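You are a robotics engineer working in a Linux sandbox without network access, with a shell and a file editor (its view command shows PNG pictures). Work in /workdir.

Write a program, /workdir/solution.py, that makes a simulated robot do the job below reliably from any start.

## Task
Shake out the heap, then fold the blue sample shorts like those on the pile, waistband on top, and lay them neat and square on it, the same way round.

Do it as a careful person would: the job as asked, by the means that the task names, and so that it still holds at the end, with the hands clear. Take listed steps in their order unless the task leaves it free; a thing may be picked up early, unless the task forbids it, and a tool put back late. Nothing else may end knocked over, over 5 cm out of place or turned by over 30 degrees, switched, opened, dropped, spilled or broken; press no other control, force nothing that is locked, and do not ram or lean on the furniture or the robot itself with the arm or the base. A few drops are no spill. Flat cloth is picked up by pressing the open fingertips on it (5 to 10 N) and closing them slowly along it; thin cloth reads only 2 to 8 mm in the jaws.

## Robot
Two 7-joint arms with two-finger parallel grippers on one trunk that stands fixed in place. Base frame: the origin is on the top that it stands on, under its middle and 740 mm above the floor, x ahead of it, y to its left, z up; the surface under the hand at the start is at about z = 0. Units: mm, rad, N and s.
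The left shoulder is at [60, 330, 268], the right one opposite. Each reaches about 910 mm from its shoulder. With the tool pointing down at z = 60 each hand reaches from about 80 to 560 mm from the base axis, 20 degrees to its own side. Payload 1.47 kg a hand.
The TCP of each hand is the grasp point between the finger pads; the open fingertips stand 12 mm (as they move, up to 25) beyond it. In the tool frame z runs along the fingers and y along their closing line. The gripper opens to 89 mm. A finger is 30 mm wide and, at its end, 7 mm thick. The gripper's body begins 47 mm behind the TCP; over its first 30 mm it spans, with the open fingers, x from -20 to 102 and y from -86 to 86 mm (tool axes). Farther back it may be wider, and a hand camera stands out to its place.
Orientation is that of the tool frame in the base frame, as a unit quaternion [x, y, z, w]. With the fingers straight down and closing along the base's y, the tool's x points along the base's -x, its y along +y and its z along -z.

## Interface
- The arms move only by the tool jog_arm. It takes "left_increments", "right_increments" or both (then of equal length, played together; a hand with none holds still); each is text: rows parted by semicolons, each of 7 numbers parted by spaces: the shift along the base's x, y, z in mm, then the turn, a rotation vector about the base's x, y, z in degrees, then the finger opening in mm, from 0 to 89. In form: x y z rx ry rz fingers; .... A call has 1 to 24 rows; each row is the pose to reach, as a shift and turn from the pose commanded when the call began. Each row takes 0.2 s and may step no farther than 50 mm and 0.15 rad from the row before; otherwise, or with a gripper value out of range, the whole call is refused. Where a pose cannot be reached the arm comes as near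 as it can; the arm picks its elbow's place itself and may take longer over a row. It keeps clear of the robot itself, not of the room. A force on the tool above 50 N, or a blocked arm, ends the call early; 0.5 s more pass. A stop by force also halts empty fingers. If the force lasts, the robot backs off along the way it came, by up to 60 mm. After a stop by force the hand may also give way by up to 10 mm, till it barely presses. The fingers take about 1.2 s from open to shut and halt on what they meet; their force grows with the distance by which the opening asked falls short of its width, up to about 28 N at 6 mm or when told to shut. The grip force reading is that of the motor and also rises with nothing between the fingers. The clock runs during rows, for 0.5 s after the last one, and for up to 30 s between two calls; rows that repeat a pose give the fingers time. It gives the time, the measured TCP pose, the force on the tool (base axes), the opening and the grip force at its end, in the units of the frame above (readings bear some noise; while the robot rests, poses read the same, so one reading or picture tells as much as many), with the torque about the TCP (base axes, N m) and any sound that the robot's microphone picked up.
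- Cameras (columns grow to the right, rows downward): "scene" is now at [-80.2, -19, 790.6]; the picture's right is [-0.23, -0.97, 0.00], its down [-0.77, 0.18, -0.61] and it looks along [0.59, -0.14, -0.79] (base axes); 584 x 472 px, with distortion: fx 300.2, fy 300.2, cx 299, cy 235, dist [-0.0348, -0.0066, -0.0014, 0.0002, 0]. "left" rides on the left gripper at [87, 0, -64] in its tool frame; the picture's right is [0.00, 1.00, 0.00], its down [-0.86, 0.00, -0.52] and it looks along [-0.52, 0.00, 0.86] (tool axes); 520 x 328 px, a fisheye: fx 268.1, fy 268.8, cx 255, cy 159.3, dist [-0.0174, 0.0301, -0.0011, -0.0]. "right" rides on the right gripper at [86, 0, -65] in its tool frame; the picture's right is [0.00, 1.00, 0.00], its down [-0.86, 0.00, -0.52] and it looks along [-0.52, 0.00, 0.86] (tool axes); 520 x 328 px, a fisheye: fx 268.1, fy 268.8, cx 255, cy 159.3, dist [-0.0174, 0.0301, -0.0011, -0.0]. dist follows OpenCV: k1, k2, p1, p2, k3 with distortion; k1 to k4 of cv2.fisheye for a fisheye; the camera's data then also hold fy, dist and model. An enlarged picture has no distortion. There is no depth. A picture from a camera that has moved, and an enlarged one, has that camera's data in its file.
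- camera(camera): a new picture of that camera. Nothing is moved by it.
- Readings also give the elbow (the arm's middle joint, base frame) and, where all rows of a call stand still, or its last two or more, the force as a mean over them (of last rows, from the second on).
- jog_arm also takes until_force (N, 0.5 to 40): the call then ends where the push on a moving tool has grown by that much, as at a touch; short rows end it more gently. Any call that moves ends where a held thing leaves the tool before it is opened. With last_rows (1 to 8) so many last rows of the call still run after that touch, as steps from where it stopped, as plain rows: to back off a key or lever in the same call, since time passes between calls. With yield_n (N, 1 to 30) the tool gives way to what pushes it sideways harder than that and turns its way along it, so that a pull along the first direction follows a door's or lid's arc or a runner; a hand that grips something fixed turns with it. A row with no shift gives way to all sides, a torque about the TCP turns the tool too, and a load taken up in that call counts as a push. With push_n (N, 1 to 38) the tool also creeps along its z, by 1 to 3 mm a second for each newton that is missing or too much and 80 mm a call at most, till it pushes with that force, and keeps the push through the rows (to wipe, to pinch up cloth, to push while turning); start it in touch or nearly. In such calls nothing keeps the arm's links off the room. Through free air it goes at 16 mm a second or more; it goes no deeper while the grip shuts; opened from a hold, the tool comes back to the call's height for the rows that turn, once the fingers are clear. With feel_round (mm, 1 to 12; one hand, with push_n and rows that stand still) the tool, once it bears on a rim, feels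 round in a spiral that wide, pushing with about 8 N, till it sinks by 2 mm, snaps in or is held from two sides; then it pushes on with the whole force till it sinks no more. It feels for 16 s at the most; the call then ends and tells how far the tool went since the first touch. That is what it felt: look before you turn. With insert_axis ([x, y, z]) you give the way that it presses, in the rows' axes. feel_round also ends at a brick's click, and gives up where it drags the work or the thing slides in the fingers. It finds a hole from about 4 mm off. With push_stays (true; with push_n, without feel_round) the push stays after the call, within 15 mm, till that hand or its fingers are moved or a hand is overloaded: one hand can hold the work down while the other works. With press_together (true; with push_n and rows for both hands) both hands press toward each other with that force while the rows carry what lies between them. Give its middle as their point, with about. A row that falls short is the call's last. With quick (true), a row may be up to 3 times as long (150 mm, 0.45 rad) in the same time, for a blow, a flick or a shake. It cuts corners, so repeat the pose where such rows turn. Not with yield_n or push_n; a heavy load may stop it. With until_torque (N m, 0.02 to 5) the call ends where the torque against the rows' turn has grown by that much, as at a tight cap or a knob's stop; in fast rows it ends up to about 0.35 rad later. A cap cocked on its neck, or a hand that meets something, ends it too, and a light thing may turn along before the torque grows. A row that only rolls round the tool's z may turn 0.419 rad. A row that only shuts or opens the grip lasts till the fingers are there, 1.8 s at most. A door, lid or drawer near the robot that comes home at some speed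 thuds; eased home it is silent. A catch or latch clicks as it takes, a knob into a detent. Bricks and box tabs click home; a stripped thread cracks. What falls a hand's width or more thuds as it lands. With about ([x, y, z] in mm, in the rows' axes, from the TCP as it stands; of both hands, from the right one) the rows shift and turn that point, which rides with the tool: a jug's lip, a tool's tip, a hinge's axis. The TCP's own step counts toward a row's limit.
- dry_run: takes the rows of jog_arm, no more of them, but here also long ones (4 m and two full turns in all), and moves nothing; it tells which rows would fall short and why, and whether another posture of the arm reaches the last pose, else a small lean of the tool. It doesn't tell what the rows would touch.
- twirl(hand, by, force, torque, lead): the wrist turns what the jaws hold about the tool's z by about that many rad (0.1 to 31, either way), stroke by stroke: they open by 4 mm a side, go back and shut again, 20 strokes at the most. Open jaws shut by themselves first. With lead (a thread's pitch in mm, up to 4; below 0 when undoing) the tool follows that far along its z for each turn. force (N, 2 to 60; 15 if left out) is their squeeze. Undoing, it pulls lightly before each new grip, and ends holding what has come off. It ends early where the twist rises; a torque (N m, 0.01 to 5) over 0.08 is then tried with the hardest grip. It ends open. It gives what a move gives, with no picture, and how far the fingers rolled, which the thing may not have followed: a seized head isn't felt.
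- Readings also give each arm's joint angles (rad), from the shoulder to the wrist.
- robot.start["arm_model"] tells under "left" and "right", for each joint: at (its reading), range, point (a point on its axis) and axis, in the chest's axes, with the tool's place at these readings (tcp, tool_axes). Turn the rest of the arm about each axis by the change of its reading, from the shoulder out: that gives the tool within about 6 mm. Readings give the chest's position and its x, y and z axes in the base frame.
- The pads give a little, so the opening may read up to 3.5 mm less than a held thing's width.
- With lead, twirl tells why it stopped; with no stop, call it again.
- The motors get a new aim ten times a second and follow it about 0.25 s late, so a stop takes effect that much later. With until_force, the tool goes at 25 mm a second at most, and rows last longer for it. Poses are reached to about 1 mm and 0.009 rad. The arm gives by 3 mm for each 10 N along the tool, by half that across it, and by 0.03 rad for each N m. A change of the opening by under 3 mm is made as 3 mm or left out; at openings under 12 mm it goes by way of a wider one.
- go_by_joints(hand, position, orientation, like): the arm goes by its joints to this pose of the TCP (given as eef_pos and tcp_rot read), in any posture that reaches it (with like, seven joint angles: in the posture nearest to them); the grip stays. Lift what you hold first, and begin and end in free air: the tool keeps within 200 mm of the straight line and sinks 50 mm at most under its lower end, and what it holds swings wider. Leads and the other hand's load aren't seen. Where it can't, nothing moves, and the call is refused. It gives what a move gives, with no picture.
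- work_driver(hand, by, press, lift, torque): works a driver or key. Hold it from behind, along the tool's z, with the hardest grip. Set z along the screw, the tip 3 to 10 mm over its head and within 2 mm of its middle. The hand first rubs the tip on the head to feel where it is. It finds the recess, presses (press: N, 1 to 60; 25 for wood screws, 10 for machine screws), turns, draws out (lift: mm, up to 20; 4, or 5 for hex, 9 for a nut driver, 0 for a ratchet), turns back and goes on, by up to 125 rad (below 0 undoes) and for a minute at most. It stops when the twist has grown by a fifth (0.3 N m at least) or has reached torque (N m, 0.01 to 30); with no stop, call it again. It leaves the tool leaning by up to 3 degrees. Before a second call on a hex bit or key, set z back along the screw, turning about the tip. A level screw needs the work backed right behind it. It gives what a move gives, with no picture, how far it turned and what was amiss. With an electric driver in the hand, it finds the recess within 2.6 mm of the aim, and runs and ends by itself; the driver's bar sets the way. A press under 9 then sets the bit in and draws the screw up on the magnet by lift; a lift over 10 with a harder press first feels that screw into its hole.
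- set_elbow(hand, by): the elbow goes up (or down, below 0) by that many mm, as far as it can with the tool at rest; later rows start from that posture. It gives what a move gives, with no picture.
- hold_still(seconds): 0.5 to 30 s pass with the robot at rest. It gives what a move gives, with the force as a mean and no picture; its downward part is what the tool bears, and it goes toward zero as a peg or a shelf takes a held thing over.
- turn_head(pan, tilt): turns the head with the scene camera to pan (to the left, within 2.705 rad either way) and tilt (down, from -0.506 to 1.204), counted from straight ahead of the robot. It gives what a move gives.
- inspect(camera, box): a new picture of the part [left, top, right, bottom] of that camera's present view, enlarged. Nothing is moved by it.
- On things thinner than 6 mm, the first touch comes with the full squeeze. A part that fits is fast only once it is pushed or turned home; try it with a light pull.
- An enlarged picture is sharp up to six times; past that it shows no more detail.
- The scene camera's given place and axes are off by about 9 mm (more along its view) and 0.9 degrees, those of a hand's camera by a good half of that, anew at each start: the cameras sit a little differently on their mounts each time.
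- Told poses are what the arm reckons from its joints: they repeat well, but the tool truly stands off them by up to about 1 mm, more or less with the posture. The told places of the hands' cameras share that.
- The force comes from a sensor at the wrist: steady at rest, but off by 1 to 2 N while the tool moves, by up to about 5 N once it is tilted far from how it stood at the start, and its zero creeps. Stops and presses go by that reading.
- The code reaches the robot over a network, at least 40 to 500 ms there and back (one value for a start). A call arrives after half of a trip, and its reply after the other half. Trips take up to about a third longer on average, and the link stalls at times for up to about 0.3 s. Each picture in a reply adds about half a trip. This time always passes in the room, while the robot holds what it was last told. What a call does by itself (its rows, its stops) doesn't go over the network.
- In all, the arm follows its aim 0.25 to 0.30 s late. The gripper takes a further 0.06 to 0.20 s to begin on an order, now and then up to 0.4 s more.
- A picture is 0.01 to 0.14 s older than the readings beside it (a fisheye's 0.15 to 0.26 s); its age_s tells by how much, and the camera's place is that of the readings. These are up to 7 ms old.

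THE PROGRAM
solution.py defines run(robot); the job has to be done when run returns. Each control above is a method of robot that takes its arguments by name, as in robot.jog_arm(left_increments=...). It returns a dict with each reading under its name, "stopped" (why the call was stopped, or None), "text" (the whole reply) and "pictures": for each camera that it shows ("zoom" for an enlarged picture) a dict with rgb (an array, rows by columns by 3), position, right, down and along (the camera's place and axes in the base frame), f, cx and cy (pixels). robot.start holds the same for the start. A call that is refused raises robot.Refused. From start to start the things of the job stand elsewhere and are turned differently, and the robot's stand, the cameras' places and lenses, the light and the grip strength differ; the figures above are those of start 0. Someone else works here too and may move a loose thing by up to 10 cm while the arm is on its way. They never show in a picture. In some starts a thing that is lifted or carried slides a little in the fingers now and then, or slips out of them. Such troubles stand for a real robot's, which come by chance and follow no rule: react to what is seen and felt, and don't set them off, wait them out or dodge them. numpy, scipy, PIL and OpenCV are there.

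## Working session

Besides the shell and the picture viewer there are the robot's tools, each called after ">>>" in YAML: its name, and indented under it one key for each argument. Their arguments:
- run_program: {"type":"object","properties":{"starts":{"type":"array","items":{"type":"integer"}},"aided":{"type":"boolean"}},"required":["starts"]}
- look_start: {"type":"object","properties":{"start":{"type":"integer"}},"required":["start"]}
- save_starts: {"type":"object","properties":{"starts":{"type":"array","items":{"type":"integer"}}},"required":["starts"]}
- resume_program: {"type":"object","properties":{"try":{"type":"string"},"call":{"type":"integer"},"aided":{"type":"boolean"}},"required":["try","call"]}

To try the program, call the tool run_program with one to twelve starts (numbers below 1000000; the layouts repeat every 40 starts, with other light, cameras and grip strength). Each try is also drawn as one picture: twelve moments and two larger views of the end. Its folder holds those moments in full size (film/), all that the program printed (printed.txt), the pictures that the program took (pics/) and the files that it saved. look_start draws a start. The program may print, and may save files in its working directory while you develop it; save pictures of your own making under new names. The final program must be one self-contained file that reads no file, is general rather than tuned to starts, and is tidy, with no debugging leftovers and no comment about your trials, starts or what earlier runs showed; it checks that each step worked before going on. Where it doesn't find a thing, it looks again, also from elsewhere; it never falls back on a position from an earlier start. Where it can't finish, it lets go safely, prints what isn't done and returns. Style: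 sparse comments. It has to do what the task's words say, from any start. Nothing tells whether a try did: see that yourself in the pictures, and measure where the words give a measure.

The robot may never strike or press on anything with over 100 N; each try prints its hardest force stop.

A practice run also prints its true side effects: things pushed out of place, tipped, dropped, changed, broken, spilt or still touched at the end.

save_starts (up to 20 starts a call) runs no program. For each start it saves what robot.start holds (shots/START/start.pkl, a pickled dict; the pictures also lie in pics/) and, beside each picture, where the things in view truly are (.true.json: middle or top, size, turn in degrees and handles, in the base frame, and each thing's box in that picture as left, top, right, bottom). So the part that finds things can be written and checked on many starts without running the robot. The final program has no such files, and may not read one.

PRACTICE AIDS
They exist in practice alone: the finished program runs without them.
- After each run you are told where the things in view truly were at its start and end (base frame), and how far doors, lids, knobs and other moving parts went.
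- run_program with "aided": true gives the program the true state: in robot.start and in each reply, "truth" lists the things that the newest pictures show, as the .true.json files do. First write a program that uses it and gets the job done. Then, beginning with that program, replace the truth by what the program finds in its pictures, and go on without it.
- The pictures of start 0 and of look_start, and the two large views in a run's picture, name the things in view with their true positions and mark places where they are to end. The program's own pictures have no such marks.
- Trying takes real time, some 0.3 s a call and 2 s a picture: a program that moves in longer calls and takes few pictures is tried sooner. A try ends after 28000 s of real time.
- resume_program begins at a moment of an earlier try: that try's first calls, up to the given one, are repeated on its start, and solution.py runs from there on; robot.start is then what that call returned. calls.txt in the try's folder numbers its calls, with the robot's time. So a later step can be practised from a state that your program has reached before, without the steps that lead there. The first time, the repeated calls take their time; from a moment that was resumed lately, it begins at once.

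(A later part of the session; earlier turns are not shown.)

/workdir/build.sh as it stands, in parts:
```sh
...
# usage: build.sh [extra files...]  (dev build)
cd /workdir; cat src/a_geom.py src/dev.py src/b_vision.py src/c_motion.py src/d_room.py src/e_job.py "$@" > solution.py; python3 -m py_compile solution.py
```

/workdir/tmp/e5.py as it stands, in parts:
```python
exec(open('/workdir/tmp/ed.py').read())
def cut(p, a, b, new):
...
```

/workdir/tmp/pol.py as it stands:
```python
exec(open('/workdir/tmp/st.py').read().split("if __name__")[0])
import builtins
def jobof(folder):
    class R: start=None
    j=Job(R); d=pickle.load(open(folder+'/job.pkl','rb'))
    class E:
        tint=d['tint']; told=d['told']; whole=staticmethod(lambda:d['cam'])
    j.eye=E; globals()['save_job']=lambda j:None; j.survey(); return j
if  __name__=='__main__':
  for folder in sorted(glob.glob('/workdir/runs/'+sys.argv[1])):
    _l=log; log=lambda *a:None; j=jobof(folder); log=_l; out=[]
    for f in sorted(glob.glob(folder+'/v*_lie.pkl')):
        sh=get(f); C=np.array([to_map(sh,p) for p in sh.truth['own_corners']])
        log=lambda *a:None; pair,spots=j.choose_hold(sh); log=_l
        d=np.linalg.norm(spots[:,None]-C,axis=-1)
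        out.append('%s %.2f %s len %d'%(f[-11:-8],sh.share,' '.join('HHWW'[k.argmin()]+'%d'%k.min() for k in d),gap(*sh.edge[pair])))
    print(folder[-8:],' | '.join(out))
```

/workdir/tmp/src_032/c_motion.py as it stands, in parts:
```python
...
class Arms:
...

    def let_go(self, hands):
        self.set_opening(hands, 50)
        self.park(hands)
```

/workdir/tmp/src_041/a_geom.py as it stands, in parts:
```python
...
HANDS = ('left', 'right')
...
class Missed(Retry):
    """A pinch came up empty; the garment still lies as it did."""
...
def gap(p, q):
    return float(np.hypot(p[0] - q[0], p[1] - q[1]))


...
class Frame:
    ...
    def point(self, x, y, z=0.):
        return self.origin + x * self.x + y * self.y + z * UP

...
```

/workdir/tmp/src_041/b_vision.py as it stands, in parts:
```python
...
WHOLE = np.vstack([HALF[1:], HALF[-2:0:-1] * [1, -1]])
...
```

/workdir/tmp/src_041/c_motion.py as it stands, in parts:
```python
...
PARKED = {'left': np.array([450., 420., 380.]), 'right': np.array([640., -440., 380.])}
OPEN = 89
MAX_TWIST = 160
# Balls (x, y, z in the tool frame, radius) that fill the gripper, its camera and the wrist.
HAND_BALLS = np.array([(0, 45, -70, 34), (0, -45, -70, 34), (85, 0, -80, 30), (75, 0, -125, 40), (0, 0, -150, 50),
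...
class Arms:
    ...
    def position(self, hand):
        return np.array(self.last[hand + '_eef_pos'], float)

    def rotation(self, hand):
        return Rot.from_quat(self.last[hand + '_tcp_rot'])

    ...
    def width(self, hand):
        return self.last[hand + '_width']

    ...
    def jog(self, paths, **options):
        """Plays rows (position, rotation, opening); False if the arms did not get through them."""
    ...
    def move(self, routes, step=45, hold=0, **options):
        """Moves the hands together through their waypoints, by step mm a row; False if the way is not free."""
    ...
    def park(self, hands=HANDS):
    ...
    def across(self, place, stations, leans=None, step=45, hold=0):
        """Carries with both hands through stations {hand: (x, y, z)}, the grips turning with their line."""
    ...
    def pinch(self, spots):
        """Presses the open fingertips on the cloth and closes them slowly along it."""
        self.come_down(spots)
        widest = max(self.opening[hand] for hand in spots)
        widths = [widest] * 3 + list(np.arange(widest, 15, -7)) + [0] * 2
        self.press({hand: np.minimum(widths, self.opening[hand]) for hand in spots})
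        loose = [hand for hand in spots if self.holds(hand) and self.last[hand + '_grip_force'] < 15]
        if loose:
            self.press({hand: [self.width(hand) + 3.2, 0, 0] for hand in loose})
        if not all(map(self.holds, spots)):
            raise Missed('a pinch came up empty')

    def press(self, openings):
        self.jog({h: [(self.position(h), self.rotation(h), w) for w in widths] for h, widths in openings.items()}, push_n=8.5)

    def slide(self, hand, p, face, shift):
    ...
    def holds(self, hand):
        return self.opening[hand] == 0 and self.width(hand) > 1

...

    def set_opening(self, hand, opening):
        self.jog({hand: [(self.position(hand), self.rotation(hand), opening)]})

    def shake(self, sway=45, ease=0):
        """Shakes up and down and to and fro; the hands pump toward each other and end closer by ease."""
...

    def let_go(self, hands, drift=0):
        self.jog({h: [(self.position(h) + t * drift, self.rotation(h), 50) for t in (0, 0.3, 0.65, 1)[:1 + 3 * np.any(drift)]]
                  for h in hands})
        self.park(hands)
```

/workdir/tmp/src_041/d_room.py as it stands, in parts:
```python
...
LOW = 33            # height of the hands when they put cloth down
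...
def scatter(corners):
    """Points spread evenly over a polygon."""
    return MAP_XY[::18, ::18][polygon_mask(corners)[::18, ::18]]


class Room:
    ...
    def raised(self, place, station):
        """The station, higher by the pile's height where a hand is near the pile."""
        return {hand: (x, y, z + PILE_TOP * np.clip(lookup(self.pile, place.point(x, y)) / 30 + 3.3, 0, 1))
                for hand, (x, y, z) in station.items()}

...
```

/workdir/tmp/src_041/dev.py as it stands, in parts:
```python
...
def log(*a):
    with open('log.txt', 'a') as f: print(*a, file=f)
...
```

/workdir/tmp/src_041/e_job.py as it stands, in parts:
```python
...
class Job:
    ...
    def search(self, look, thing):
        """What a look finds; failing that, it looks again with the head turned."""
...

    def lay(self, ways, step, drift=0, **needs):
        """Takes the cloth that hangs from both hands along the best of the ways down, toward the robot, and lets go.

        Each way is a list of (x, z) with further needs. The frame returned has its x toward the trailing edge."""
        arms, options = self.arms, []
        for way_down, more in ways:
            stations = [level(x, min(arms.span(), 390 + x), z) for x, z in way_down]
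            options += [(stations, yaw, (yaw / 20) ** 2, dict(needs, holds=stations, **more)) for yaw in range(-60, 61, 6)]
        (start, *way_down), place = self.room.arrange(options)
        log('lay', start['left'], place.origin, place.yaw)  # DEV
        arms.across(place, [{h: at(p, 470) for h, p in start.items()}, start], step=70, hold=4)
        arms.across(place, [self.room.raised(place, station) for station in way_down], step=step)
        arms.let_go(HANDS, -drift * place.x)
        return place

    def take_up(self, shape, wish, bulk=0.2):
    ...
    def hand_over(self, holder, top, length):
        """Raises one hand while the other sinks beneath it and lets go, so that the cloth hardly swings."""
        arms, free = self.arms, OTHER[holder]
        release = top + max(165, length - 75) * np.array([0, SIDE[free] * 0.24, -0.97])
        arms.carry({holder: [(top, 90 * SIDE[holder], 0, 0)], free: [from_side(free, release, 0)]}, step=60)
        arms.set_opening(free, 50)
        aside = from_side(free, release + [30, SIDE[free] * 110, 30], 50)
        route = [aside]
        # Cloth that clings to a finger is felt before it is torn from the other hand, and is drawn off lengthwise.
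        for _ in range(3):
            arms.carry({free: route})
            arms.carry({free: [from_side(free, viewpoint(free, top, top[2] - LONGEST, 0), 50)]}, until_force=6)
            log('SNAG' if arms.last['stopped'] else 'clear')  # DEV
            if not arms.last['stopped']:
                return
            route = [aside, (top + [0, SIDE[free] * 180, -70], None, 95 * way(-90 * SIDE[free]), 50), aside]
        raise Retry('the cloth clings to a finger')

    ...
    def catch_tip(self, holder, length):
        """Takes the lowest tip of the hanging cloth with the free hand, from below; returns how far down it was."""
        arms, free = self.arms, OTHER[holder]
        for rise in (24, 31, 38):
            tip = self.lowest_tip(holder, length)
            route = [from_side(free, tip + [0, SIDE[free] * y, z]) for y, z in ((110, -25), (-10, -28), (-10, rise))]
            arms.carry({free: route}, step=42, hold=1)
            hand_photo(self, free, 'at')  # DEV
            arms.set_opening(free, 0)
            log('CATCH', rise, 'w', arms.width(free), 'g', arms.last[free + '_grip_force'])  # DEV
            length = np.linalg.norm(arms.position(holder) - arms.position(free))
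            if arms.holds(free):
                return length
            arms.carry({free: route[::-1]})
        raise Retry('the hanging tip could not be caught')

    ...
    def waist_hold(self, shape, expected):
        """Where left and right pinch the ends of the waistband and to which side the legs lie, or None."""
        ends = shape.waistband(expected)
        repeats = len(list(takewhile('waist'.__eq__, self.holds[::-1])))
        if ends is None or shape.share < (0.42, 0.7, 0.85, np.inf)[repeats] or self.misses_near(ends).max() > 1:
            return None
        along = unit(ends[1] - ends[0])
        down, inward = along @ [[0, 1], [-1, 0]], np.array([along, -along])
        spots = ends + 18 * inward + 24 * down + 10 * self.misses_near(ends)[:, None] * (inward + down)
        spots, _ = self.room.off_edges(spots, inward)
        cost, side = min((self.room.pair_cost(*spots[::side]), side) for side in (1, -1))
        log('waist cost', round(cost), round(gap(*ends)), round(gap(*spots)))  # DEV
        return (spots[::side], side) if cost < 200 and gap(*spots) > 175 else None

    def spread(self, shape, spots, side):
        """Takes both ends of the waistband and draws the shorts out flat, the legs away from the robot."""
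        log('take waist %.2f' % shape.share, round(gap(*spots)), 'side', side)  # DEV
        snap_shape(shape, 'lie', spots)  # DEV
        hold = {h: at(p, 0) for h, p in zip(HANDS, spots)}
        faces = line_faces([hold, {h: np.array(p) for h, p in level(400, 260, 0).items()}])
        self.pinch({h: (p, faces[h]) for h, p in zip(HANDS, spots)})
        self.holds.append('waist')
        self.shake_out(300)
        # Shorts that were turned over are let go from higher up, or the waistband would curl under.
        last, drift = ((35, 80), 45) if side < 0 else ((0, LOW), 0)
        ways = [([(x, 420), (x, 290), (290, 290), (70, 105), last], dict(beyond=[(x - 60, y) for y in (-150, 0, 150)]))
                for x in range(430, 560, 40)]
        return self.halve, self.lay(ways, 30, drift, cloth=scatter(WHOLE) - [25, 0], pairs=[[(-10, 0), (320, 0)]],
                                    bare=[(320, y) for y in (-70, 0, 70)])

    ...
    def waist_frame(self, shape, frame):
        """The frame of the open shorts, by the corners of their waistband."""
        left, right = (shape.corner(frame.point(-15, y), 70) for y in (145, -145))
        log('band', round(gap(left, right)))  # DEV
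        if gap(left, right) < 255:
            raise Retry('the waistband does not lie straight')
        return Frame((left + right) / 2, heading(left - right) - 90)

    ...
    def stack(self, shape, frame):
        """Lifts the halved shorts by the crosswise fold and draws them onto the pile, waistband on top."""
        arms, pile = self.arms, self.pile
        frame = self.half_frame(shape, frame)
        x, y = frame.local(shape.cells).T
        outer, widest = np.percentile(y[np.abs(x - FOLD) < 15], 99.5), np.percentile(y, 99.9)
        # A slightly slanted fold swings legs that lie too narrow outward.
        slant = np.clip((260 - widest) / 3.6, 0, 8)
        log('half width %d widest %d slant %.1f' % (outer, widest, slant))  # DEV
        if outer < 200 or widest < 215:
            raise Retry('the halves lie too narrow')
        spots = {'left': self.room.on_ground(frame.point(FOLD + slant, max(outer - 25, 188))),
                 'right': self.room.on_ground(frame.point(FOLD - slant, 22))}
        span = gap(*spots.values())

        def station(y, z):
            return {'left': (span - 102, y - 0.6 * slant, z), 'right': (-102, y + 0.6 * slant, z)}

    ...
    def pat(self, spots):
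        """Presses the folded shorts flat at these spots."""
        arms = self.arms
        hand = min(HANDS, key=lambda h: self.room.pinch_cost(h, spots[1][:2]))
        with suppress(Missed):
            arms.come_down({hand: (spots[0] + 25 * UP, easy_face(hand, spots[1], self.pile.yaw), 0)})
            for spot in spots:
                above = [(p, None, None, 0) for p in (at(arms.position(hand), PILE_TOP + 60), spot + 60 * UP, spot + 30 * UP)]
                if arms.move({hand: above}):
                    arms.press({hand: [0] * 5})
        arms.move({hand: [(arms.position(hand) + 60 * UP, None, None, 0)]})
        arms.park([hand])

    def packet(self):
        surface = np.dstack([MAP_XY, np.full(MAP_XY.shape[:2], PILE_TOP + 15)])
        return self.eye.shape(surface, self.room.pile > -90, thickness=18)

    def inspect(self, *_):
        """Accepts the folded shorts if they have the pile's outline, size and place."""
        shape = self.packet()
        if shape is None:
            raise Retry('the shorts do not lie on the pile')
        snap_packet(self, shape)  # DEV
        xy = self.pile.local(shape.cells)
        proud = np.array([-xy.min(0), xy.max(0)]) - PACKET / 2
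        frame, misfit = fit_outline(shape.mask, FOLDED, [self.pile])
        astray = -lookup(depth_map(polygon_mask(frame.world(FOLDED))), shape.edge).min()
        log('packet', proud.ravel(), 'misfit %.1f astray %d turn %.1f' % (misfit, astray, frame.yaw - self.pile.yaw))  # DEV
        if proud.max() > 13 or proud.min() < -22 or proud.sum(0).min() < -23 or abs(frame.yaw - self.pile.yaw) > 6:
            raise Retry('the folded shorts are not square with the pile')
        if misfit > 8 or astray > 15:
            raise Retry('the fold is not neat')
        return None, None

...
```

```bash
cd /workdir && python3 - <<'E'
import glob,re
n=0
for f in sorted(glob.glob('runs/03[3-7]*/log.txt')+glob.glob('runs/041*/log.txt')):
    L=open(f).read().split('\n')
    for i,l in enumerate(L):
        if l.startswith('CATCH') and float(l.split()[3])>1:
            h=L[i-1][0]; n+=1
            nxt=[x for x in L[i+1:i+12] if x.startswith(h+' t')][:3]
            gs=[(float(re.search(r' w (\S+)',x)[1]),float(re.search(r' g (\S+)',x)[1])) for x in nxt]
            if gs and gs[0][1]<14: print(f[5:17],l,gs)
print(n)
# any carried weak grips
import collections
for f in sorted(glob.glob('runs/03[6-7]*/log.txt')+glob.glob('runs/041*/log.txt')):
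    out=[]
    for x in open(f):
        m=re.match(r'([lr]) t(\S+) \[.* (\d+)\.\] err.* w (\S+) g (\S+)',x)
        if m and 1<float(m[4])<12 and float(m[5])<14 and int(m[3])>150 and '-70.' not in x and ' 70.]' not in x: out.append(m[1]+m[2]+':'+m[4]+'/'+m[5])
    if out: print(f[5:17],out)
E
```

```text
035_start102 CATCH 14 w 3.3 g 9.5 [(3.3, 9.5), (3.3, 9.4), (3.3, 9.5)]
035_start102 CATCH 14 w 2.1 g 8.2 [(2.1, 7.8), (2.1, 8.4)]
035_start109 CATCH 14 w 7.2 g 18.3 [(2.4, 7.9), (2.4, 8.2), (2.8, 8.8)]
035_start113 CATCH 14 w 2.8 g 8.9 [(2.8, 8.5), (2.8, 8.8), (2.8, 8.2)]
035_start113 CATCH 14 w 3.2 g 7.8 [(3.2, 8.2), (3.2, 8.1), (3.2, 8.2)]
035_start115 CATCH 14 w 2.1 g 9.2 [(2.1, 8.3), (2.1, 8.3), (2.1, 8.7)]
035_start116 CATCH 14 w 2.9 g 7.6 [(2.9, 6.8), (2.9, 7.7), (3.2, 7.1)]
035_start82/ CATCH 20 w 2.4 g 6.1 [(2.4, 6.5), (2.4, 6.3), (2.4, 5.9)]
035_start83/ CATCH 14 w 1.6 g 9.8 [(1.6, 9.6), (1.6, 9.1)]
035_start85/ CATCH 14 w 3.6 g 7.9 [(3.6, 8.3)]
035_start89/ CATCH 14 w 2.0 g 26.0 [(49.9, 0.1), (88.9, 0.1), (49.9, 0.2)]
035_start92/ CATCH 14 w 1.9 g 7.4 [(1.9, 7.2), (1.9, 7.3), (1.9, 6.8)]
035_start92/ CATCH 14 w 3.0 g 10.2 [(3.0, 9.5), (3.0, 9.6), (3.0, 10.3)]
035_start92/ CATCH 14 w 3.0 g 13.0 [(3.0, 13.9), (3.0, 12.7)]
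035_start94/ CATCH 14 w 2.9 g 9.0 [(2.9, 9.3), (2.9, 9.1), (3.2, 9.1)]
035_start94/ CATCH 14 w 2.9 g 13.5 [(2.9, 13.4), (2.9, 13.5)]
036_start120 CATCH 17 w 3.6 g 5.8 [(3.6, 6.1), (3.6, 4.5), (3.6, 5.7)]
036_start120 CATCH 17 w 2.7 g 5.6 [(2.7, 6.0), (2.7, 5.3), (2.7, 5.6)]
036_start121 CATCH 17 w 2.9 g 3.4 [(2.9, 2.5), (3.2, 3.5), (2.9, 3.0)]
036_start122 CATCH 17 w 2.4 g 5.4 [(2.4, 5.2), (2.4, 4.7), (2.8, 5.3)]
036_start122 CATCH 17 w 2.4 g 6.3 [(2.4, 6.1), (2.4, 6.1), (2.4, 6.4)]
036_start124 CATCH 17 w 2.8 g 8.9 [(2.8, 9.0), (2.8, 8.5), (2.8, 9.1)]
036_start125 CATCH 17 w 3.2 g 8.2 [(3.2, 8.4), (3.2, 8.3)]
036_start126 CATCH 17 w 6.9 g 19.6 [(2.8, 8.3), (2.8, 8.1), (2.8, 9.2)]
036_start126 CATCH 17 w 3.2 g 4.4 [(3.2, 4.4), (3.2, 4.2), (3.2, 5.1)]
036_start128 CATCH 22 w 3.1 g 5.6 [(3.1, 6.2), (3.1, 5.4), (3.1, 5.9)]
036_start129 CATCH 17 w 2.8 g 4.7 [(2.8, 4.9), (2.8, 4.7), (3.7, 6.9)]
036_start130 CATCH 17 w 2.1 g 7.2 [(2.1, 6.8), (2.1, 7.0), (2.5, 8.0)]
036_start131 CATCH 17 w 2.7 g 13.1 [(2.7, 13.3), (2.7, 12.3), (2.7, 13.5)]
037_start132 CATCH 24 w 2.9 g 5.4 [(2.9, 5.7), (2.9, 5.1), (2.9, 5.5)]
037_start132 CATCH 31 w 2.1 g 4.6 [(2.1, 4.5), (2.1, 4.9), (2.1, 5.0)]
037_start133 CATCH 24 w 4.8 g 3.1 [(4.8, 3.5), (4.8, 3.5), (5.5, 5.1)]
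037_start135 CATCH 24 w 2.4 g 7.3 [(2.4, 7.1), (2.4, 7.3), (2.4, 7.6)]
037_start135 CATCH 24 w 3.3 g 8.3 [(3.3, 8.6), (3.3, 8.9), (3.5, 9.3)]
037_start135 CATCH 24 w 2.9 g 9.0 [(2.9, 9.7), (2.9, 9.4), (2.9, 8.9)]
037_start135 CATCH 24 w 2.4 g 6.4 [(2.4, 6.6), (2.4, 6.6), (2.0, 4.9)]
037_start135 CATCH 24 w 2.4 g 3.4 [(2.9, 4.5), (2.4, 4.0)]
037_start136 CATCH 24 w 3.6 g 11.6 [(3.6, 12.0), (3.6, 27.1), (4.4, 26.8)]
037_start136 CATCH 24 w 2.3 g 3.6 [(2.3, 4.3), (2.3, 3.5), (2.9, 3.6)]
037_start136 CATCH 24 w 3.6 g 6.8 [(3.6, 7.3), (3.6, 6.9)]
037_start137 CATCH 24 w 2.7 g 9.1 [(2.7, 9.4), (2.7, 9.0), (3.2, 11.1)]
037_start137 CATCH 24 w 3.5 g 6.4 [(3.5, 6.5), (3.5, 6.8), (3.5, 6.1)]
037_start137 CATCH 24 w 2.7 g 6.0 [(2.7, 6.0), (2.7, 6.6)]
037_start138 CATCH 24 w 1.9 g 3.3 [(1.9, 3.6), (1.9, 3.3), (1.9, 3.8)]
037_start138 CATCH 24 w 4.2 g 10.0 [(4.2, 9.7), (4.2, 10.2), (4.2, 9.5)]
037_start139 CATCH 24 w 3.0 g 14.4 [(3.0, 13.8), (3.0, 13.5), (3.0, 28.0)]
037_start139 CATCH 24 w 3.3 g 3.5 [(3.3, 3.4), (3.3, 3.4), (3.3, 3.9)]
037_start140 CATCH 24 w 2.7 g 8.2 [(2.7, 8.6), (2.7, 7.8), (3.0, 8.9)]
037_start140 CATCH 24 w 2.7 g 7.9 [(2.7, 7.1), (2.7, 7.3)]
037_start141 CATCH 24 w 2.6 g 9.0 [(2.6, 8.4), (2.6, 8.4), (2.6, 8.3)]
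037_start142 CATCH 24 w 3.1 g 2.8 [(2.7, 3.2), (2.7, 2.8), (3.1, 2.6)]
037_start142 CATCH 24 w 3.1 g 11.6 [(3.1, 11.1), (3.1, 11.1), (3.1, 10.7)]
037_start143 CATCH 24 w 2.9 g 9.6 [(2.9, 9.7), (2.9, 9.7), (2.9, 9.8)]
041_start144 CATCH 24 w 3.2 g 10.9 [(3.2, 10.3), (3.2, 10.1), (2.8, 22.8)]
041_start144 CATCH 24 w 2.8 g 3.0 [(2.8, 2.0), (2.8, 2.7), (2.8, 2.6)]
041_start145 CATCH 24 w 3.1 g 5.6 [(3.1, 5.4), (3.1, 5.4), (3.1, 6.2)]
041_start145 CATCH 24 w 3.1 g 12.9 [(3.1, 12.4), (3.1, 12.6), (3.1, 13.3)]
041_start146 CATCH 24 w 4.4 g 4.8 [(4.4, 4.7), (4.4, 4.5), (4.4, 4.8)]
041_start146 CATCH 24 w 2.9 g 8.6 [(2.4, 8.1), (2.0, 7.1)]
041_start146 CATCH 24 w 2.9 g 9.0 [(2.9, 9.2), (2.9, 9.5)]
041_start148 CATCH 24 w 2.4 g 4.2 [(2.4, 5.0), (2.4, 4.4), (2.4, 4.0)]
041_start148 CATCH 24 w 3.3 g 4.0 [(3.3, 4.0), (3.3, 4.0)]
041_start149 CATCH 24 w 1.9 g 2.5 [(1.9, 2.1), (1.9, 2.7), (1.9, 2.0)]
041_start149 CATCH 24 w 3.1 g 3.4 [(3.1, 3.4), (3.1, 3.2), (3.1, 2.8)]
041_start150 CATCH 24 w 2.9 g 4.9 [(2.9, 4.3), (2.9, 4.3), (2.9, 5.5)]
041_start150 CATCH 24 w 2.9 g 9.7 [(2.9, 9.2), (2.9, 9.5)]
041_start151 CATCH 24 w 1.9 g 7.5 [(1.9, 7.5), (1.9, 7.0), (1.9, 7.9)]
041_start151 CATCH 24 w 2.7 g 9.7 [(2.7, 9.8), (2.7, 9.9), (2.7, 10.0)]
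041_start152 CATCH 31 w 1.1 g 6.1 [(1.1, 6.3), (1.1, 6.0), (1.1, 6.0)]
041_start152 CATCH 24 w 3.1 g 4.6 [(3.1, 4.2), (3.1, 5.2)]
041_start153 CATCH 31 w 2.8 g 8.8 [(2.8, 9.5), (2.8, 9.1), (2.8, 9.2)]
041_start153 CATCH 24 w 3.2 g 3.1 [(3.2, 2.9), (3.2, 3.7)]
041_start154 CATCH 24 w 2.4 g 5.6 [(2.4, 5.7), (2.4, 6.6), (2.4, 6.1)]
041_start154 CATCH 24 w 3.1 g 3.3 [(3.5, 2.5), (3.5, 2.7), (3.5, 2.8)]
041_start154 CATCH 24 w 3.5 g 6.4 [(3.8, 5.8), (3.8, 6.5), (3.8, 7.1)]
041_start154 CATCH 24 w 8.0 g 20.2 [(3.1, 9.8), (3.1, 9.5), (3.1, 9.9)]
041_start154 CATCH 38 w 2.1 g 2.9 [(2.1, 2.6), (2.1, 2.7), (0.7, 0.1)]
041_start154 CATCH 24 w 3.1 g 4.0 [(3.1, 3.6), (3.1, 3.4), (3.5, 4.9)]
041_start154 CATCH 24 w 2.8 g 10.2 [(2.8, 9.9), (2.8, 9.5)]
140
036_start120 ['l35.9:5.3/12.9', 'l39.4:5.3/13.4', 'l90.3:3.6/6.1', 'l93.5:3.6/4.5', 'l97.2:3.6/5.7', 'l120.8:3.6/4.8', 'l124.0:3.2/4.7', 'l154.7:2.7/6.0', 'l158.8:2.7/5.3', 'l165.5:2.7/5.6', 'l297.4:6.5/13.6']
036_start121 ['r62.6:3.6/9.8', 'l85.2:2.9/2.5', 'r85.2:3.2/9.6', 'l88.4:3.2/3.5', 'r88.4:3.2/10.1', 'l94.4:2.9/3.0', 'r94.4:3.2/10.1']
036_start122 ['l58.8:2.4/5.2', 'l61.6:2.4/4.7', 'l64.2:2.8/5.3', 'l84.8:2.4/5.4', 'l89.8:2.4/5.2', 'l95.5:2.4/5.1', 'r141.3:2.4/6.1', 'r144.1:2.4/6.1', 'r146.8:2.4/6.4', 'r181.1:2.4/6.3', 'r184.5:2.4/5.9', 'r217.1:3.2/9.1']
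036_start123 ['l68.6:2.9/9.3', 'l71.1:2.9/9.0', 'l76.3:2.9/9.2']
036_start124 ['r55.4:2.8/9.0', 'r58.3:2.8/8.5', 'r60.7:2.8/9.1', 'r78.0:2.8/8.5', 'r80.6:2.8/8.9', 'r86.0:2.8/9.0']
036_start125 ['r87.7:3.2/8.4', 'r90.9:3.2/8.3', 'r97.2:3.2/8.0']
036_start126 ['l50.0:2.8/8.3', 'l52.6:2.8/8.1', 'l54.5:2.8/9.2', 'l99.4:2.8/8.5', 'l104.8:2.8/8.6', 'r145.8:3.2/4.4', 'r148.3:3.2/4.2', 'r150.5:3.2/5.1', 'r167.6:3.2/4.5', 'r170.1:3.2/4.0', 'r175.0:3.2/4.3']
036_start127 ['l31.2:5.9/13.7']
036_start128 ['l98.0:3.1/6.2', 'l101.2:3.1/5.4', 'l107.0:3.1/5.9']
036_start129 ['r53.0:2.8/4.7', 'r55.5:2.8/4.9', 'r59.3:2.8/4.7', 'r61.3:3.7/6.9', 'r77.7:2.8/4.6', 'r80.7:2.8/5.2', 'r86.4:2.8/5.1', 'l200.2:7.8/10.7']
036_start130 ['r64.0:2.1/6.8', 'r66.6:2.1/7.0', 'r69.2:2.5/8.0', 'r101.5:2.1/6.8', 'r104.1:2.1/6.6', 'r109.8:2.1/7.2']
036_start131 ['l78.7:2.7/13.3', 'l81.7:2.7/12.3', 'l87.1:2.7/13.5', 'r168.5:7.6/13.6', 'r170.0:7.1/12.2', 'r171.6:7.1/12.8', 'r174.1:7.1/12.5', 'r176.3:7.1/12.1']
037_start132 ['r99.7:2.9/5.7', 'r102.7:2.9/5.1', 'r105.0:2.9/5.5', 'l136.7:2.1/4.5', 'r136.7:2.9/5.6', 'l139.7:2.1/4.9', 'r139.7:2.9/5.1', 'l145.2:2.1/5.0', 'r145.2:2.9/5.6', 'l150.8:2.1/4.6']
037_start133 ['l56.2:4.8/3.5', 'l58.8:4.8/3.5', 'l61.5:5.5/5.1', 'l79.6:4.8/3.8', 'l82.2:4.5/3.7', 'l87.8:4.5/3.5']
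037_start135 ['r64.2:2.4/7.1', 'r67.3:2.4/7.3', 'r70.0:2.4/7.6', 'l95.2:3.3/8.6', 'r95.2:2.4/6.9', 'l97.9:3.3/8.9', 'r97.9:2.4/7.3', 'l100.7:3.5/9.3', 'l126.1:3.3/8.7', 'r126.1:2.9/9.7', 'l128.8:3.3/8.3', 'r128.8:2.9/9.4', 'r131.6:2.9/8.9', 'l155.0:2.4/6.4', 'l157.1:2.4/6.6', 'r157.1:2.9/9.2', 'l159.8:2.4/6.6', 'r159.8:2.4/9.1', 'l162.7:2.0/4.9', 'l186.0:2.0/5.0', 'r186.0:2.9/4.5', 'l188.7:2.0/4.8', 'r188.7:2.4/4.0', 'l194.8:2.0/4.7', 'r194.8:2.4/3.3']
037_start136 ['r79.2:3.6/12.0', 'l106.5:2.3/4.3', 'l109.6:2.3/3.5', 'l112.1:2.9/3.6', 'l134.0:2.3/3.4', 'r134.0:3.6/7.3', 'l137.2:2.3/3.1', 'r137.2:3.6/6.9', 'l142.9:2.3/3.6', 'r142.9:3.6/7.1']
037_start137 ['r61.8:2.7/9.4', 'r65.0:2.7/9.0', 'r68.1:3.2/11.1', 'l92.9:3.5/6.5', 'r92.9:2.4/8.8', 'l96.0:3.5/6.8', 'r96.0:2.4/9.3', 'l99.0:3.5/6.1', 'r99.0:2.4/8.8', 'r120.6:2.7/6.0', 'l122.8:3.2/5.9', 'r122.8:2.7/6.0', 'l126.1:3.2/5.7', 'r126.1:2.7/6.6', 'l132.4:3.2/5.7', 'r132.4:2.4/6.0', 'r223.8:5.1/13.2']
037_start138 ['r90.4:1.9/3.3', 'r92.5:1.9/3.6', 'r95.8:1.9/3.3', 'r99.6:1.9/3.8', 'l127.5:4.2/9.7', 'r127.5:2.3/3.7', 'l130.8:4.2/10.2', 'r130.8:2.3/3.9', 'l134.8:4.2/9.5', 'r134.8:1.9/3.0', 'l156.0:4.2/9.6', 'l159.2:4.2/10.0', 'l165.5:4.2/9.8', 'l171.4:4.2/10.2']
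037_start139 ['r56.1:3.0/13.8', 'r59.0:3.0/13.5', 'l82.6:3.3/3.4', 'l86.5:3.3/3.4', 'l89.1:3.3/3.9', 'l107.0:3.3/3.1', 'l110.1:3.3/3.7', 'l115.7:3.3/3.5']
037_start140 ['r63.1:2.7/8.6', 'r66.4:2.7/7.8', 'r69.6:3.0/8.9', 'r90.6:2.7/8.4', 'r93.8:2.7/8.0', 'r99.8:2.7/8.1', 'r191.7:5.3/13.8', 'r194.4:5.3/13.9', 'r199.5:5.3/13.8', 'l225.9:6.8/11.5', 'l230.2:6.5/10.3', 'l261.8:5.3/13.5', 'r283.7:2.7/7.9', 'r285.5:2.7/7.1', 'r289.0:2.7/7.3']
037_start141 ['r101.8:2.6/8.4', 'r104.7:2.6/8.4', 'r106.9:2.6/8.3', 'r120.9:2.6/7.5', 'r124.0:2.6/8.2', 'r129.2:2.6/8.3', 'r155.2:4.0/5.8', 'r157.3:3.6/5.5', 'r158.6:3.6/5.2', 'r159.4:3.6/5.4', 'r162.3:3.6/5.5', 'r168.6:3.6/5.4', 'r296.8:3.3/2.4']
037_start142 ['r58.6:2.7/3.2', 'r61.8:2.7/2.8', 'r65.0:3.1/2.6', 'r85.5:3.1/3.2', 'r88.2:3.1/2.8', 'l198.4:3.1/11.1', 'l201.1:3.1/11.1', 'l207.1:3.1/10.7']
037_start143 ['l147.5:2.9/9.7', 'l150.8:2.9/9.7', 'l153.5:2.9/9.8', 'l171.3:2.9/9.8', 'l174.4:2.9/9.7', 'l180.6:2.9/9.7']
041_start144 ['l37.0:4.8/13.6', 'r63.6:3.2/10.3', 'r66.8:3.2/10.1', 'l103.0:2.8/2.0', 'l106.3:2.8/2.7', 'l112.6:2.8/2.6', 'l118.3:2.8/2.5', 'l137.3:4.4/13.1', 'l139.6:4.4/13.5', 'l142.2:4.4/13.5', 'l311.4:5.2/13.9', 'r419.5:5.6/11.8']
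041_start145 ['r52.2:3.1/5.4', 'r55.2:3.1/5.4', 'l83.5:3.1/12.4', 'r83.5:3.1/5.1', 'l86.6:3.1/12.6', 'r86.6:3.1/5.4', 'l92.3:3.1/13.3', 'r92.3:3.1/5.2']
041_start146 ['l64.2:4.4/4.8', 'l66.1:4.4/4.7', 'l68.8:4.4/4.5', 'l72.2:4.4/4.8', 'l106.2:4.4/4.4', 'r106.2:2.4/8.1', 'l108.9:4.4/5.2', 'r108.9:2.0/7.1', 'l115.5:4.4/5.0', 'r115.5:2.0/6.1', 'r228.8:2.9/9.2', 'r231.6:2.9/9.5', 'r237.9:2.9/9.3']
041_start148 ['l69.3:2.4/5.0', 'l72.5:2.4/4.4', 'l76.4:2.4/4.0', 'l110.8:2.4/4.1', 'r110.8:3.3/4.0', 'l114.2:2.4/4.5', 'r114.2:3.3/4.0', 'l121.0:2.4/3.9', 'r121.0:3.3/3.0', 'l256.3:6.9/13.6', 'r256.3:6.9/11.4', 'l260.4:6.3/13.3', 'r260.4:6.9/11.4', 'l264.6:6.0/13.1', 'r264.6:6.9/11.3']
041_start149 ['l83.3:1.9/2.1', 'l86.3:1.9/2.7', 'l91.7:1.9/2.0', 'l320.8:3.1/3.4', 'l323.8:3.1/3.2', 'l329.2:3.1/2.8']
041_start150 ['l65.2:2.9/4.3', 'l68.1:2.9/4.3', 'l70.9:2.9/5.5', 'l101.1:2.9/4.8', 'r101.1:2.9/9.2', 'l104.1:2.9/4.4', 'r104.1:2.9/9.5', 'l109.7:2.9/5.1', 'r109.7:2.9/9.1']
041_start151 ['r55.2:1.9/7.5', 'r58.2:1.9/7.0', 'r60.6:1.9/7.9', 'l86.2:2.7/9.8', 'r86.2:1.9/7.0', 'l89.3:2.7/9.9', 'r89.3:1.9/7.0', 'l95.1:2.7/10.0', 'r95.1:1.9/7.1', 'l215.6:6.5/13.3']
041_start152 ['l44.0:5.9/13.3', 'l46.8:5.9/13.0', 'r88.1:1.1/6.1', 'r89.9:1.1/6.3', 'r92.8:1.1/6.0', 'r95.7:1.1/6.0', 'r134.2:1.1/5.6', 'r136.9:1.1/6.3', 'r140.1:1.1/6.7', 'r169.9:3.1/4.2', 'r172.6:3.1/5.2', 'r179.1:3.1/4.7', 'l306.0:5.9/11.8']
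041_start153 ['r69.2:2.8/9.5', 'r72.2:2.8/9.1', 'r74.5:2.8/9.2', 'r97.7:2.8/9.3', 'r100.6:2.8/9.2', 'r106.3:2.8/9.0', 'r242.9:3.2/3.1', 'r245.0:3.2/2.9', 'r247.9:3.2/3.7', 'r253.2:3.2/3.1']
041_start154 ['l27.8:4.9/12.4', 'r52.0:2.4/5.7', 'r54.9:2.4/6.6', 'r57.0:2.4/6.1', 'l82.3:3.5/2.5', 'r82.3:2.1/6.6', 'l85.2:3.5/2.7', 'r85.2:2.1/6.4', 'l90.6:3.5/2.8', 'r90.6:2.4/6.9', 'l113.1:4.5/12.4', 'l115.1:4.5/13.5', 'l116.4:4.5/12.8', 'l117.4:4.5/12.5', 'l120.3:4.5/12.8', 'l126.8:4.5/13.1', 'l219.8:3.8/5.8', 'l222.7:3.8/6.5', 'l224.6:3.8/7.1', 'l252.3:3.8/6.0', 'r252.3:3.1/9.8', 'l255.3:3.8/6.4', 'r255.3:3.1/9.5', 'r258.1:3.1/9.9', 'l308.3:2.1/2.6', 'l312.1:2.1/2.7', 'l406.5:3.1/3.6', 'l409.5:3.1/3.4', 'l412.4:3.5/4.9', 'l438.5:3.1/3.5', 'r438.5:2.8/9.9', 'l441.4:3.1/3.2', 'r441.4:2.8/9.5', 'l447.1:3.1/4.1', 'r447.1:2.8/9.9']
```

```bash
cd /workdir && cat tmp/ed.py && python3 - <<'E'
exec(open('/workdir/tmp/ed.py').read())
M='src/c_motion.py'; J='src/e_job.py'
def rep(f,a,b):
    s=open(f).read(); assert s.count(a)==1,(a,s.count(a)); open(f,'w').write(s.replace(a,b))
rep(M,'''        self.press({hand: np.minimum(widths, self.opening[hand]) for hand in spots})
        loose = [hand for hand in spots if self.holds(hand) and self.last[hand + '_grip_force'] < 15]
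        if loose:
            self.press({hand: [self.width(hand) + 3.2, 0, 0] for hand in loose})
        if not all(map(self.holds, spots)):
            raise Missed('a pinch came up empty')

    def press(self, openings):
        self.jog({h: [(self.position(h), self.rotation(h), w) for w in widths] for h, widths in openings.items()}, push_n=8.5)
''','''        if not self.grip({hand: np.minimum(widths, self.opening[hand]) for hand in spots}, push_n=PRESS):
            raise Missed('a pinch came up empty')

    def fingers(self, openings, **options):
        """Works the fingers through {hand: openings}, the hands staying where they are."""
        self.jog({h: [(self.position(h), self.rotation(h), w) for w in widths] for h, widths in openings.items()}, **options)

    def grip(self, openings, **options):
        """Shuts the fingers, a second time where bunched cloth has left them slack; True if all of them hold."""
        self.fingers(openings, **options)
        slack = [hand for hand in openings if self.holds(hand) and self.last[hand + '_grip_force'] < 15]
        if slack:
            self.fingers({hand: [self.width(hand) + 3.2, 0, 0] for hand in slack}, **options)
        return all(map(self.holds, openings))
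''')
rep(M,'''    def set_opening(self, hand, opening):
        self.jog({hand: [(self.position(hand), self.rotation(hand), opening)]})

''','')
rep(M,'OPEN = 89\n','OPEN = 89\nPRESS = 8.5\n')
rep(M,'''    def let_go(self, hands, drift=0):
        self.jog({h: [(self.position(h) + t * drift, self.rotation(h), 50) for t in (0, 0.3, 0.65, 1)[:1 + 3 * np.any(drift)]]
                  for h in hands})
        self.park(hands)
''','''    def let_go(self, hands):
        self.fingers({hand: [50] for hand in hands})
        self.park(hands)

    def cast(self, place, station):
        """Lets go on the way to a station, so that the cloth falls toward it."""
        ways = {h: np.linspace(self.position(h), place.point(*station[h]), 6)[1:] for h in HANDS}
        self.jog({h: [(p, self.rotation(h), w) for p, w in zip(ways[h], (0, 0, 50, 50, 50))] for h in HANDS})
        self.park()
''')
rep(J,'def lay(self, ways, step, drift=0, **needs):','def lay(self, ways, step, cast=False, **needs):')
rep(J,'''        arms.across(place, [self.room.raised(place, station) for station in way_down], step=step)
        arms.let_go(HANDS, -drift * place.x)
        return place
''','''        way_down = [self.room.raised(place, station) for station in way_down]
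        if cast:
            arms.across(place, way_down[:-1], step=step)
            arms.cast(place, way_down[-1])
        else:
            arms.across(place, way_down, step=step)
            arms.let_go(HANDS)
        return place
''')
rep(J,'arms.set_opening(free, 50)','arms.fingers({free: [50]})')
rep(J,'''            arms.set_opening(free, 0)
            log('CATCH', rise, 'w', arms.width(free), 'g', arms.last[free + '_grip_force'])  # DEV
            length = np.linalg.norm(arms.position(holder) - arms.position(free))
            if arms.holds(free):
                return length
''','''            caught = arms.grip({free: [0]})
            log('CATCH', rise, 'w', arms.width(free), 'g', arms.last[free + '_grip_force'])  # DEV
            length = np.linalg.norm(arms.position(holder) - arms.position(free))
            if caught:
                return length
''')
rep(J,'''        # Shorts that were turned over are let go from higher up, or the waistband would curl under.
        last, drift = ((35, 80), 45) if side < 0 else ((0, LOW), 0)
        ways = [([(x, 420), (x, 290), (290, 290), (70, 105), last], dict(beyond=[(x - 60, y) for y in (-150, 0, 150)]))
                for x in range(430, 560, 40)]
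        return self.halve, self.lay(ways, 30, drift, cloth=scatter(WHOLE) - [25, 0], pairs=[[(-10, 0), (320, 0)]],
''','''        # Shorts that were turned over are let go on the move, or the waistband would curl.
        end = [(85, 105), (-10, 56)] if side < 0 else [(70, 105), (0, LOW)]
        ways = [([(x, 420), (x, 290), (290, 290), *end], dict(beyond=[(x - 60, y) for y in (-150, 0, 150)]))
                for x in range(430, 560, 40)]
        return self.halve, self.lay(ways, 30, side < 0, cloth=scatter(WHOLE) - [25, 0], pairs=[[(-10, 0), (320, 0)]],
''')
rep(J,"if cost < 200 and gap(*spots) > 175 else None","if cost < 200 and gap(*ends) > 252 and gap(*spots) > 175 else None")
rep(J,"if gap(left, right) < 255:","if gap(left, right) < 266:")
rep(J,"slant = np.clip((260 - widest) / 3.6, 0, 8)","slant = np.clip((270 - widest) / 5, 0, 10)")
rep(J,"{'left': (span - 102, y - 0.6 * slant, z), 'right': (-102, y + 0.6 * slant, z)}","{'left': (span - 99, y - 0.6 * slant, z), 'right': (-99, y + 0.6 * slant, z)}")
rep(J,"arms.press({hand: [0] * 5})","arms.fingers({hand: [0] * 5}, push_n=PRESS)")
rep(J,'''        shape = self.packet()
        if shape is None:
''','''        # Swung inward, the left shoulder hides less of the pile.
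        self.arms.move({'left': [((450, 230, 420), -15, 0, OPEN)]}, step=120, hold=1)
        shape = self.packet()
        self.arms.park(['left'])
        if shape is None:
''')
E
./build.sh tmp/x6.py; cat tmp/x6.py tmp/t7.py tmp/t8.py | head -70
```

```text
def sub(p, pairs):
    s=open(p).read()
    for a,b in pairs:
        assert s.count(a)==1, (p, a, s.count(a))
        s=s.replace(a,b)
    open(p,'w').write(s)
_LIMIT[0] = 420
exec(open('/workdir/tmp/t6.py').read().split("if __name__=='__main__':\n  for s")[0])
K={}; exec(open('/workdir/tmp/k2.py').read().split("if __name__=='__main__':\n  for tip")[0],K)
np.set_printoptions(precision=1,suppress=True,linewidth=200)
hand_photo=lambda *a:None
for s in [int(a) for a in sys.argv[1:]]:
    j=synth(s); log=print; Q={h:np.array([0,0,0,1.5,0,1.2,0]) for h in HANDS}; last={h:(PARKED[h],j.arms.rotation(h)) for h in HANDS}
    def log_jog(a,g):
        for h in g:
            p0,r0=last[h]; d=(a.rotation(h)*r0.inv()).as_rotvec()
            for t in np.linspace(0,1,6)[1:]: Q[h],e,pts=K['ik2'](h,p0+(a.position(h)-p0)*t,Rot.from_rotvec(d*t)*r0,Q[h])
            last[h]=a.position(h),a.rotation(h)
            print(h[0],'t%.1f'%a.last['clock'],a.position(h).round(),'face %d'%a.stance(h)[0],a.stance(h)[1][:2].round(),'q',Q[h],'e%d'%e,'wall %d'%a.clearance(pts[3]),'apart %d'%arms_apart({h:(a.position(h),*a.stance(h)) for h in HANDS}))
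    Ls=[230,480,560,500,400]
    def sight(hand,top):
        cam=j.arms.position(hand)+j.arms.rotation(hand).apply([87,0,-64]); t=top-[20,10,Ls[0]]; p=cam+(t-cam)*(top[1]-cam[1])/(t[1]-cam[1])
        return cam,(p if p[2]-cam[2]<90 else None)
    class E: sight_tip=staticmethod(sight)
    def hanging(): Ls.pop(0); return np.array([(d,y) for d in range(40,250,5) for y in range(-140,141,5)])
    j.eye=E; j.hanging=hanging; save_views=lambda *a:None
    _LIMIT[0]=62
    j.arms.move({'left':[((480,-180,220),-50,0,0)]})
    try: j.shake_open('left')
    except (Stuck,Retry) as e: print(e)
exec(open('/workdir/tmp/t6.py').read().split("if __name__=='__main__':\n  for s")[0])
import time as T
for s in [int(a) for a in sys.argv[1:]]:
    j=synth(s); out=[]; log=lambda *a:out.append(' '.join(map(str,a))[:60]) if a[0][:5] in('BLOCK','arran','lay') else None
    mins=[]
    def log_jog(a,g): mins.append((arms_apart({h:(a.position(h),*a.stance(h)) for h in HANDS}),max(np.linalg.norm(a.stance(h)[1]) for h in HANDS),a.position('right')[1]))
    t0=T.time()
    try:
        pl=j.hang_place()
        j.arms.move({h: [(pl + [0, side * 240, 520], 90 * side, 0, 0)] for h, side in SIDES}); mins.clear()
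        f=j.lay_by_hems(np.array([(d,y) for d in range(40,370,5) for y in range(-170,171,5)]))
        out.append('\n   ')
        j.spread(type('S',(),{'share':1}),np.array([f.point(TRAIL-24,y)[:2] for y in (125,-125)]),-1)
    except Retry as e: out.append('RETRY '+str(e))
    m=np.array(mins); print(s,' | '.join(out),'apart %d lean %d ry %d'%(m[:,0].min(),m[:,1].max(),m[:,2].min()),'%.1fs'%(T.time()-t0))
```

```bash
cd /workdir && head -30 tmp/off.py tmp/fake.py | cut -c1-200; timeout 550 python3 tmp/t8.py 0 2 3 4 7 13 22 27 29 39 100 105 129 200 229 2>&1 | cut -c1-260
```

```text
==> tmp/off.py <==
import sys,glob,json,os,pickle
src=''.join(open('/workdir/src/'+f).read() for f in ('a_geom.py','dev.py','b_vision.py','c_motion.py','d_room.py','e_job.py'))
exec(src)
def log(*a): print(*a)
def load(p):
    c={k:(np.array(v) if isinstance(v,list) else v) for k,v in json.load(open(p[:-4]+'.json')).items()}; c['rgb']=cv2.imread(p)[:,:,::-1]; return c
def loadv(p):
    c=pickle.load(open(p,'rb')); c['rgb']=cv2.imdecode(c['rgb'],1); return c
def calib(s,use=(0,1,3,4,5)):
    fs=sorted(glob.glob(f'/workdir/runs/012_start{s}/pics/*zoom.png')); lg=json.load(open(f'/workdir/runs/012_start{s}/log.json')); S=[]
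    for i,(f,(h,p,q,w)) in enumerate(zip(fs,lg)):
        if i not in use: continue
        c=load(f); p=np.array(p); R=Rot.from_quat(q); o=finger_offset(c,p,R,w)
        if o is not None: S.append((c,p+R.apply([0,0,6]),project(c,p+R.apply([0,0,6]))+o))
    return mount_error(S)
def fake(s):
    class R: start=None
    j=Job(R); sc=remounted(load(sorted(glob.glob(f'/workdir/runs/012_start{s}/pics/*scene.png'))[-1]),calib(s))
    class E:
        tint=table_colour(sc)
        whole=staticmethod(lambda:sc)
    j.eye=E; j.survey(); j.sc=sc; return j

==> tmp/fake.py <==
# a dry run of the motion code against a fake robot, with saved shapes for the looks
exec(open('/workdir/tmp/pol.py').read().split("if  __name__")[0])
import re,time
class Fake:
    class Refused(Exception): pass
    def __init__(s):
        s.r={'clock':0,'stopped':None,'text':''}
        for h in HANDS: s.r.update({h+'_eef_pos':PARKED[h],h+'_tcp_rot':tool_rotation(bearing(h,PARKED[h]),np.zeros(3)).as_quat(),h+'_width':89,h+'_grip_force':20,h+'_contact_force':[0,0,0],h+'_joint 
        s.start=dict(s.r)
    def jog_arm(s,**k):
        for h in HANDS:
            if h+'_increments' in k:
                R=np.array([[float(v) for v in r.split()] for r in k[h+'_increments'].split(';')]); assert len(R)<=24
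                d=np.linalg.norm(np.diff(np.vstack([[0]*3,R[:,:3]]),axis=0),axis=1).max(); assert d<=(150 if k.get('quick') else 50),d
                q=Rot.from_rotvec(np.vstack([[0]*3,R[:,3:6]]),degrees=True); a=(q[1:]*q[:-1].inv()).magnitude().max(); assert a<=(0.45 if k.get('quick') else 0.15),a
                s.r[h+'_eef_pos']=s.r[h+'_eef_pos']+R[-1,:3]; s.r[h+'_tcp_rot']=(q[-1]*Rot.from_quat(s.r[h+'_tcp_rot'])).as_quat(); s.r[h+'_width']=max(4,R[-1,6])
        s.r['clock']+=0.6+0.2*len(R); return dict(s.r)
log=lambda *a:None; log_jog=lambda *a:None; snap_shape=snap_hang=snap_half=lambda *a,**k:None
if __name__=='__main__':
  for folder in sys.argv[1:]:
    j=jobof('/workdir/runs/'+folder); j.robot=Fake(); t=j.arms.table; j.arms=j.room.arms=Arms(j.robot); j.arms.table=t
    j.hanging=lambda:np.array([(d,y) for d in range(40,370,5) for y in range(-140,141,5)])
    log=lambda *a:print('  ',*a); frame=None
    for f in sorted(glob.glob('/workdir/runs/'+folder+'/v*_lie.pkl')):
        t0=time.time(); c=j.robot.r['clock']; step,frame=j.open_out(get(f),frame); print(f[-12:],step.__name__,j.holds,'%.1f s cpu, %.0f s'%(time.time()-t0,j.robot.r['clock']-c))
    log=lambda *a:None
0 arrange 47 [{' [ 295. -170.    0.] 12.0 | lay (500, 240.0, 420) [ 295. -170.    0.] 12.0 | 
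    | arrange 1 Non [460. -65.   0.] 10.0 | arrange 46 [{' [ 325. -215.    0.] 36.0 | lay (470, 149.99933633186515, 420) [ 325. -215.    0.] 36.0 apart 86 lean 46 ry -440 6.8s
2 arrange 7 [{' [250. -20.   0.] 0.0 | lay (380, 240.0, 420) [250. -20.   0.] 0.0 | 
    | arrange 0 Non [370. -80.   0.] 0.0 | arrange 28 [{' [190. -50.   0.] 0.0 | lay (430, 150.0, 420) [190. -50.   0.] 0.0 apart 86 lean 16 ry -440 6.8s
3 arrange 10 [{' [ 250. -170.    0.] 0.0 | lay (380, 240.0, 420) [ 250. -170.    0.] 0.0 | 
    | arrange 0 Non [ 370. -110.    0.] 0.0 | arrange 60 [{' [190. -50.   0.] 0.0 | lay (430, 150.0, 420) [190. -50.   0.] 0.0 apart 86 lean 22 ry -440 6.9s
4 arrange 7 [{' [250. -35.   0.] 0.0 | lay (380, 240.0, 420) [250. -35.   0.] 0.0 | 
    | arrange 0 Non [370. -80.   0.] 0.0 | arrange 29 [{' [190. -35.   0.] 0.0 | lay (430, 150.0, 420) [190. -35.   0.] 0.0 apart 86 lean 17 ry -440 7.0s
7 arrange 10 [{' [ 235. -170.    0.] 6.0 | lay (440, 240.0, 420) [ 235. -170.    0.] 6.0 | 
    | arrange 0 Non [370. -80.   0.] 0.0 | arrange 41 [{' [190. -50.   0.] 0.0 | lay (430, 150.0, 420) [190. -50.   0.] 0.0 apart 86 lean 20 ry -440 7.1s
13 arrange 7 [{' [250. -35.   0.] 0.0 | lay (380, 240.0, 420) [250. -35.   0.] 0.0 | 
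    | arrange 0 Non [370. -80.   0.] 0.0 | arrange 30 [{' [190. -35.   0.] 0.0 | lay (430, 150.0, 420) [190. -35.   0.] 0.0 apart 86 lean 17 ry -440 7.4s
22 arrange 10 [{' [ 250. -170.    0.] 0.0 | lay (380, 240.0, 420) [ 250. -170.    0.] 0.0 | 
    | arrange 0 Non [370. -95.   0.] 0.0 | arrange 64 [{' [190. -50.   0.] 0.0 | lay (430, 150.0, 420) [190. -50.   0.] 0.0 apart 86 lean 22 ry -440 7.9s
27 arrange 34 [{' [ 325. -125.    0.] 42.0 | lay (380, 240.0, 420) [ 325. -125.    0.] 42.0 | 
    | arrange 1 Non [460. -65.   0.] 10.0 | arrange 35 [{' [ 295. -185.    0.] 36.0 | lay (470, 149.99933633186518, 420) [ 295. -185.    0.] 36.0 apart 86 lean 42 ry -440 7.6s
29 arrange 45 [{' [ 295. -170.    0.] 12.0 | lay (500, 240.0, 420) [ 295. -170.    0.] 12.0 | 
    | arrange 1 Non [460. -65.   0.] 10.0 | arrange 48 [{' [ 310. -200.    0.] 36.0 | lay (470, 149.99933633186515, 420) [ 310. -200.    0.] 36.0 apart 86 lean 45 ry -440 7.4s
39 arrange 58 [{' [ 295. -170.    0.] 12.0 | lay (500, 240.0, 420) [ 295. -170.    0.] 12.0 | 
    | arrange 1 Non [ 460. -110.    0.] 10.0 | arrange 65 [{' [ 310. -200.    0.] 36.0 | lay (470, 149.99933633186515, 420) [ 310. -200.    0.] 36.0 apart 86 lean 45 ry -440 7.2s
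100 arrange 86 [{' [310. -35.   0.] 42.0 | lay (380, 240.0, 420) [310. -35.   0.] 42.0 | 
    | arrange 2 Non [460.  10.   0.] 10.0 | arrange 84 [{' [ 325. -125.    0.] 42.0 | lay (430, 149.99933633186518, 420) [ 325. -125.    0.] 42.0 apart 86 lean 47 ry -440 7.0s
105 arrange 107 [{' [310. -35.   0.] 42.0 | lay (380, 240.0, 420) [310. -35.   0.] 42.0 | 
    | arrange 2 Non [490. -50.   0.] 10.0 | arrange 98 [{' [ 340. -140.    0.] 42.0 | lay (430, 149.99933633186518, 420) [ 340. -140.    0.] 42.0 apart 86 lean 48 ry -440 7.1s
129 arrange 77 [{' [295. -20.   0.] 42.0 | lay (380, 240.0, 420) [295. -20.   0.] 42.0 | 
    | arrange 2 Non [475. -20.   0.] 10.0 | arrange 79 [{' [ 325. -125.    0.] 42.0 | lay (430, 149.99933633186515, 420) [ 325. -125.    0.] 42.0 apart 86 lean 46 ry -440 6.9s
200 arrange 33 [{' [ 325. -155.    0.] 18.0 | lay (440, 240.0, 420) [ 325. -155.    0.] 18.0 | 
    | arrange 1 Non [460. -65.   0.] 10.0 | arrange 51 [{' [ 295. -185.    0.] 36.0 | lay (470, 149.99933633186518, 420) [ 295. -185.    0.] 36.0 apart 86 lean 42 ry -440 7.2s
229 arrange 30 [{' [ 325. -155.    0.] 18.0 | lay (440, 240.0, 420) [ 325. -155.    0.] 18.0 | 
    | arrange 1 Non [460. -65.   0.] 10.0 | arrange 51 [{' [ 295. -185.    0.] 36.0 | lay (470, 149.99933633186518, 420) [ 295. -185.    0.] 36.0 apart 86 lean 42 ry -440 7.4s
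```

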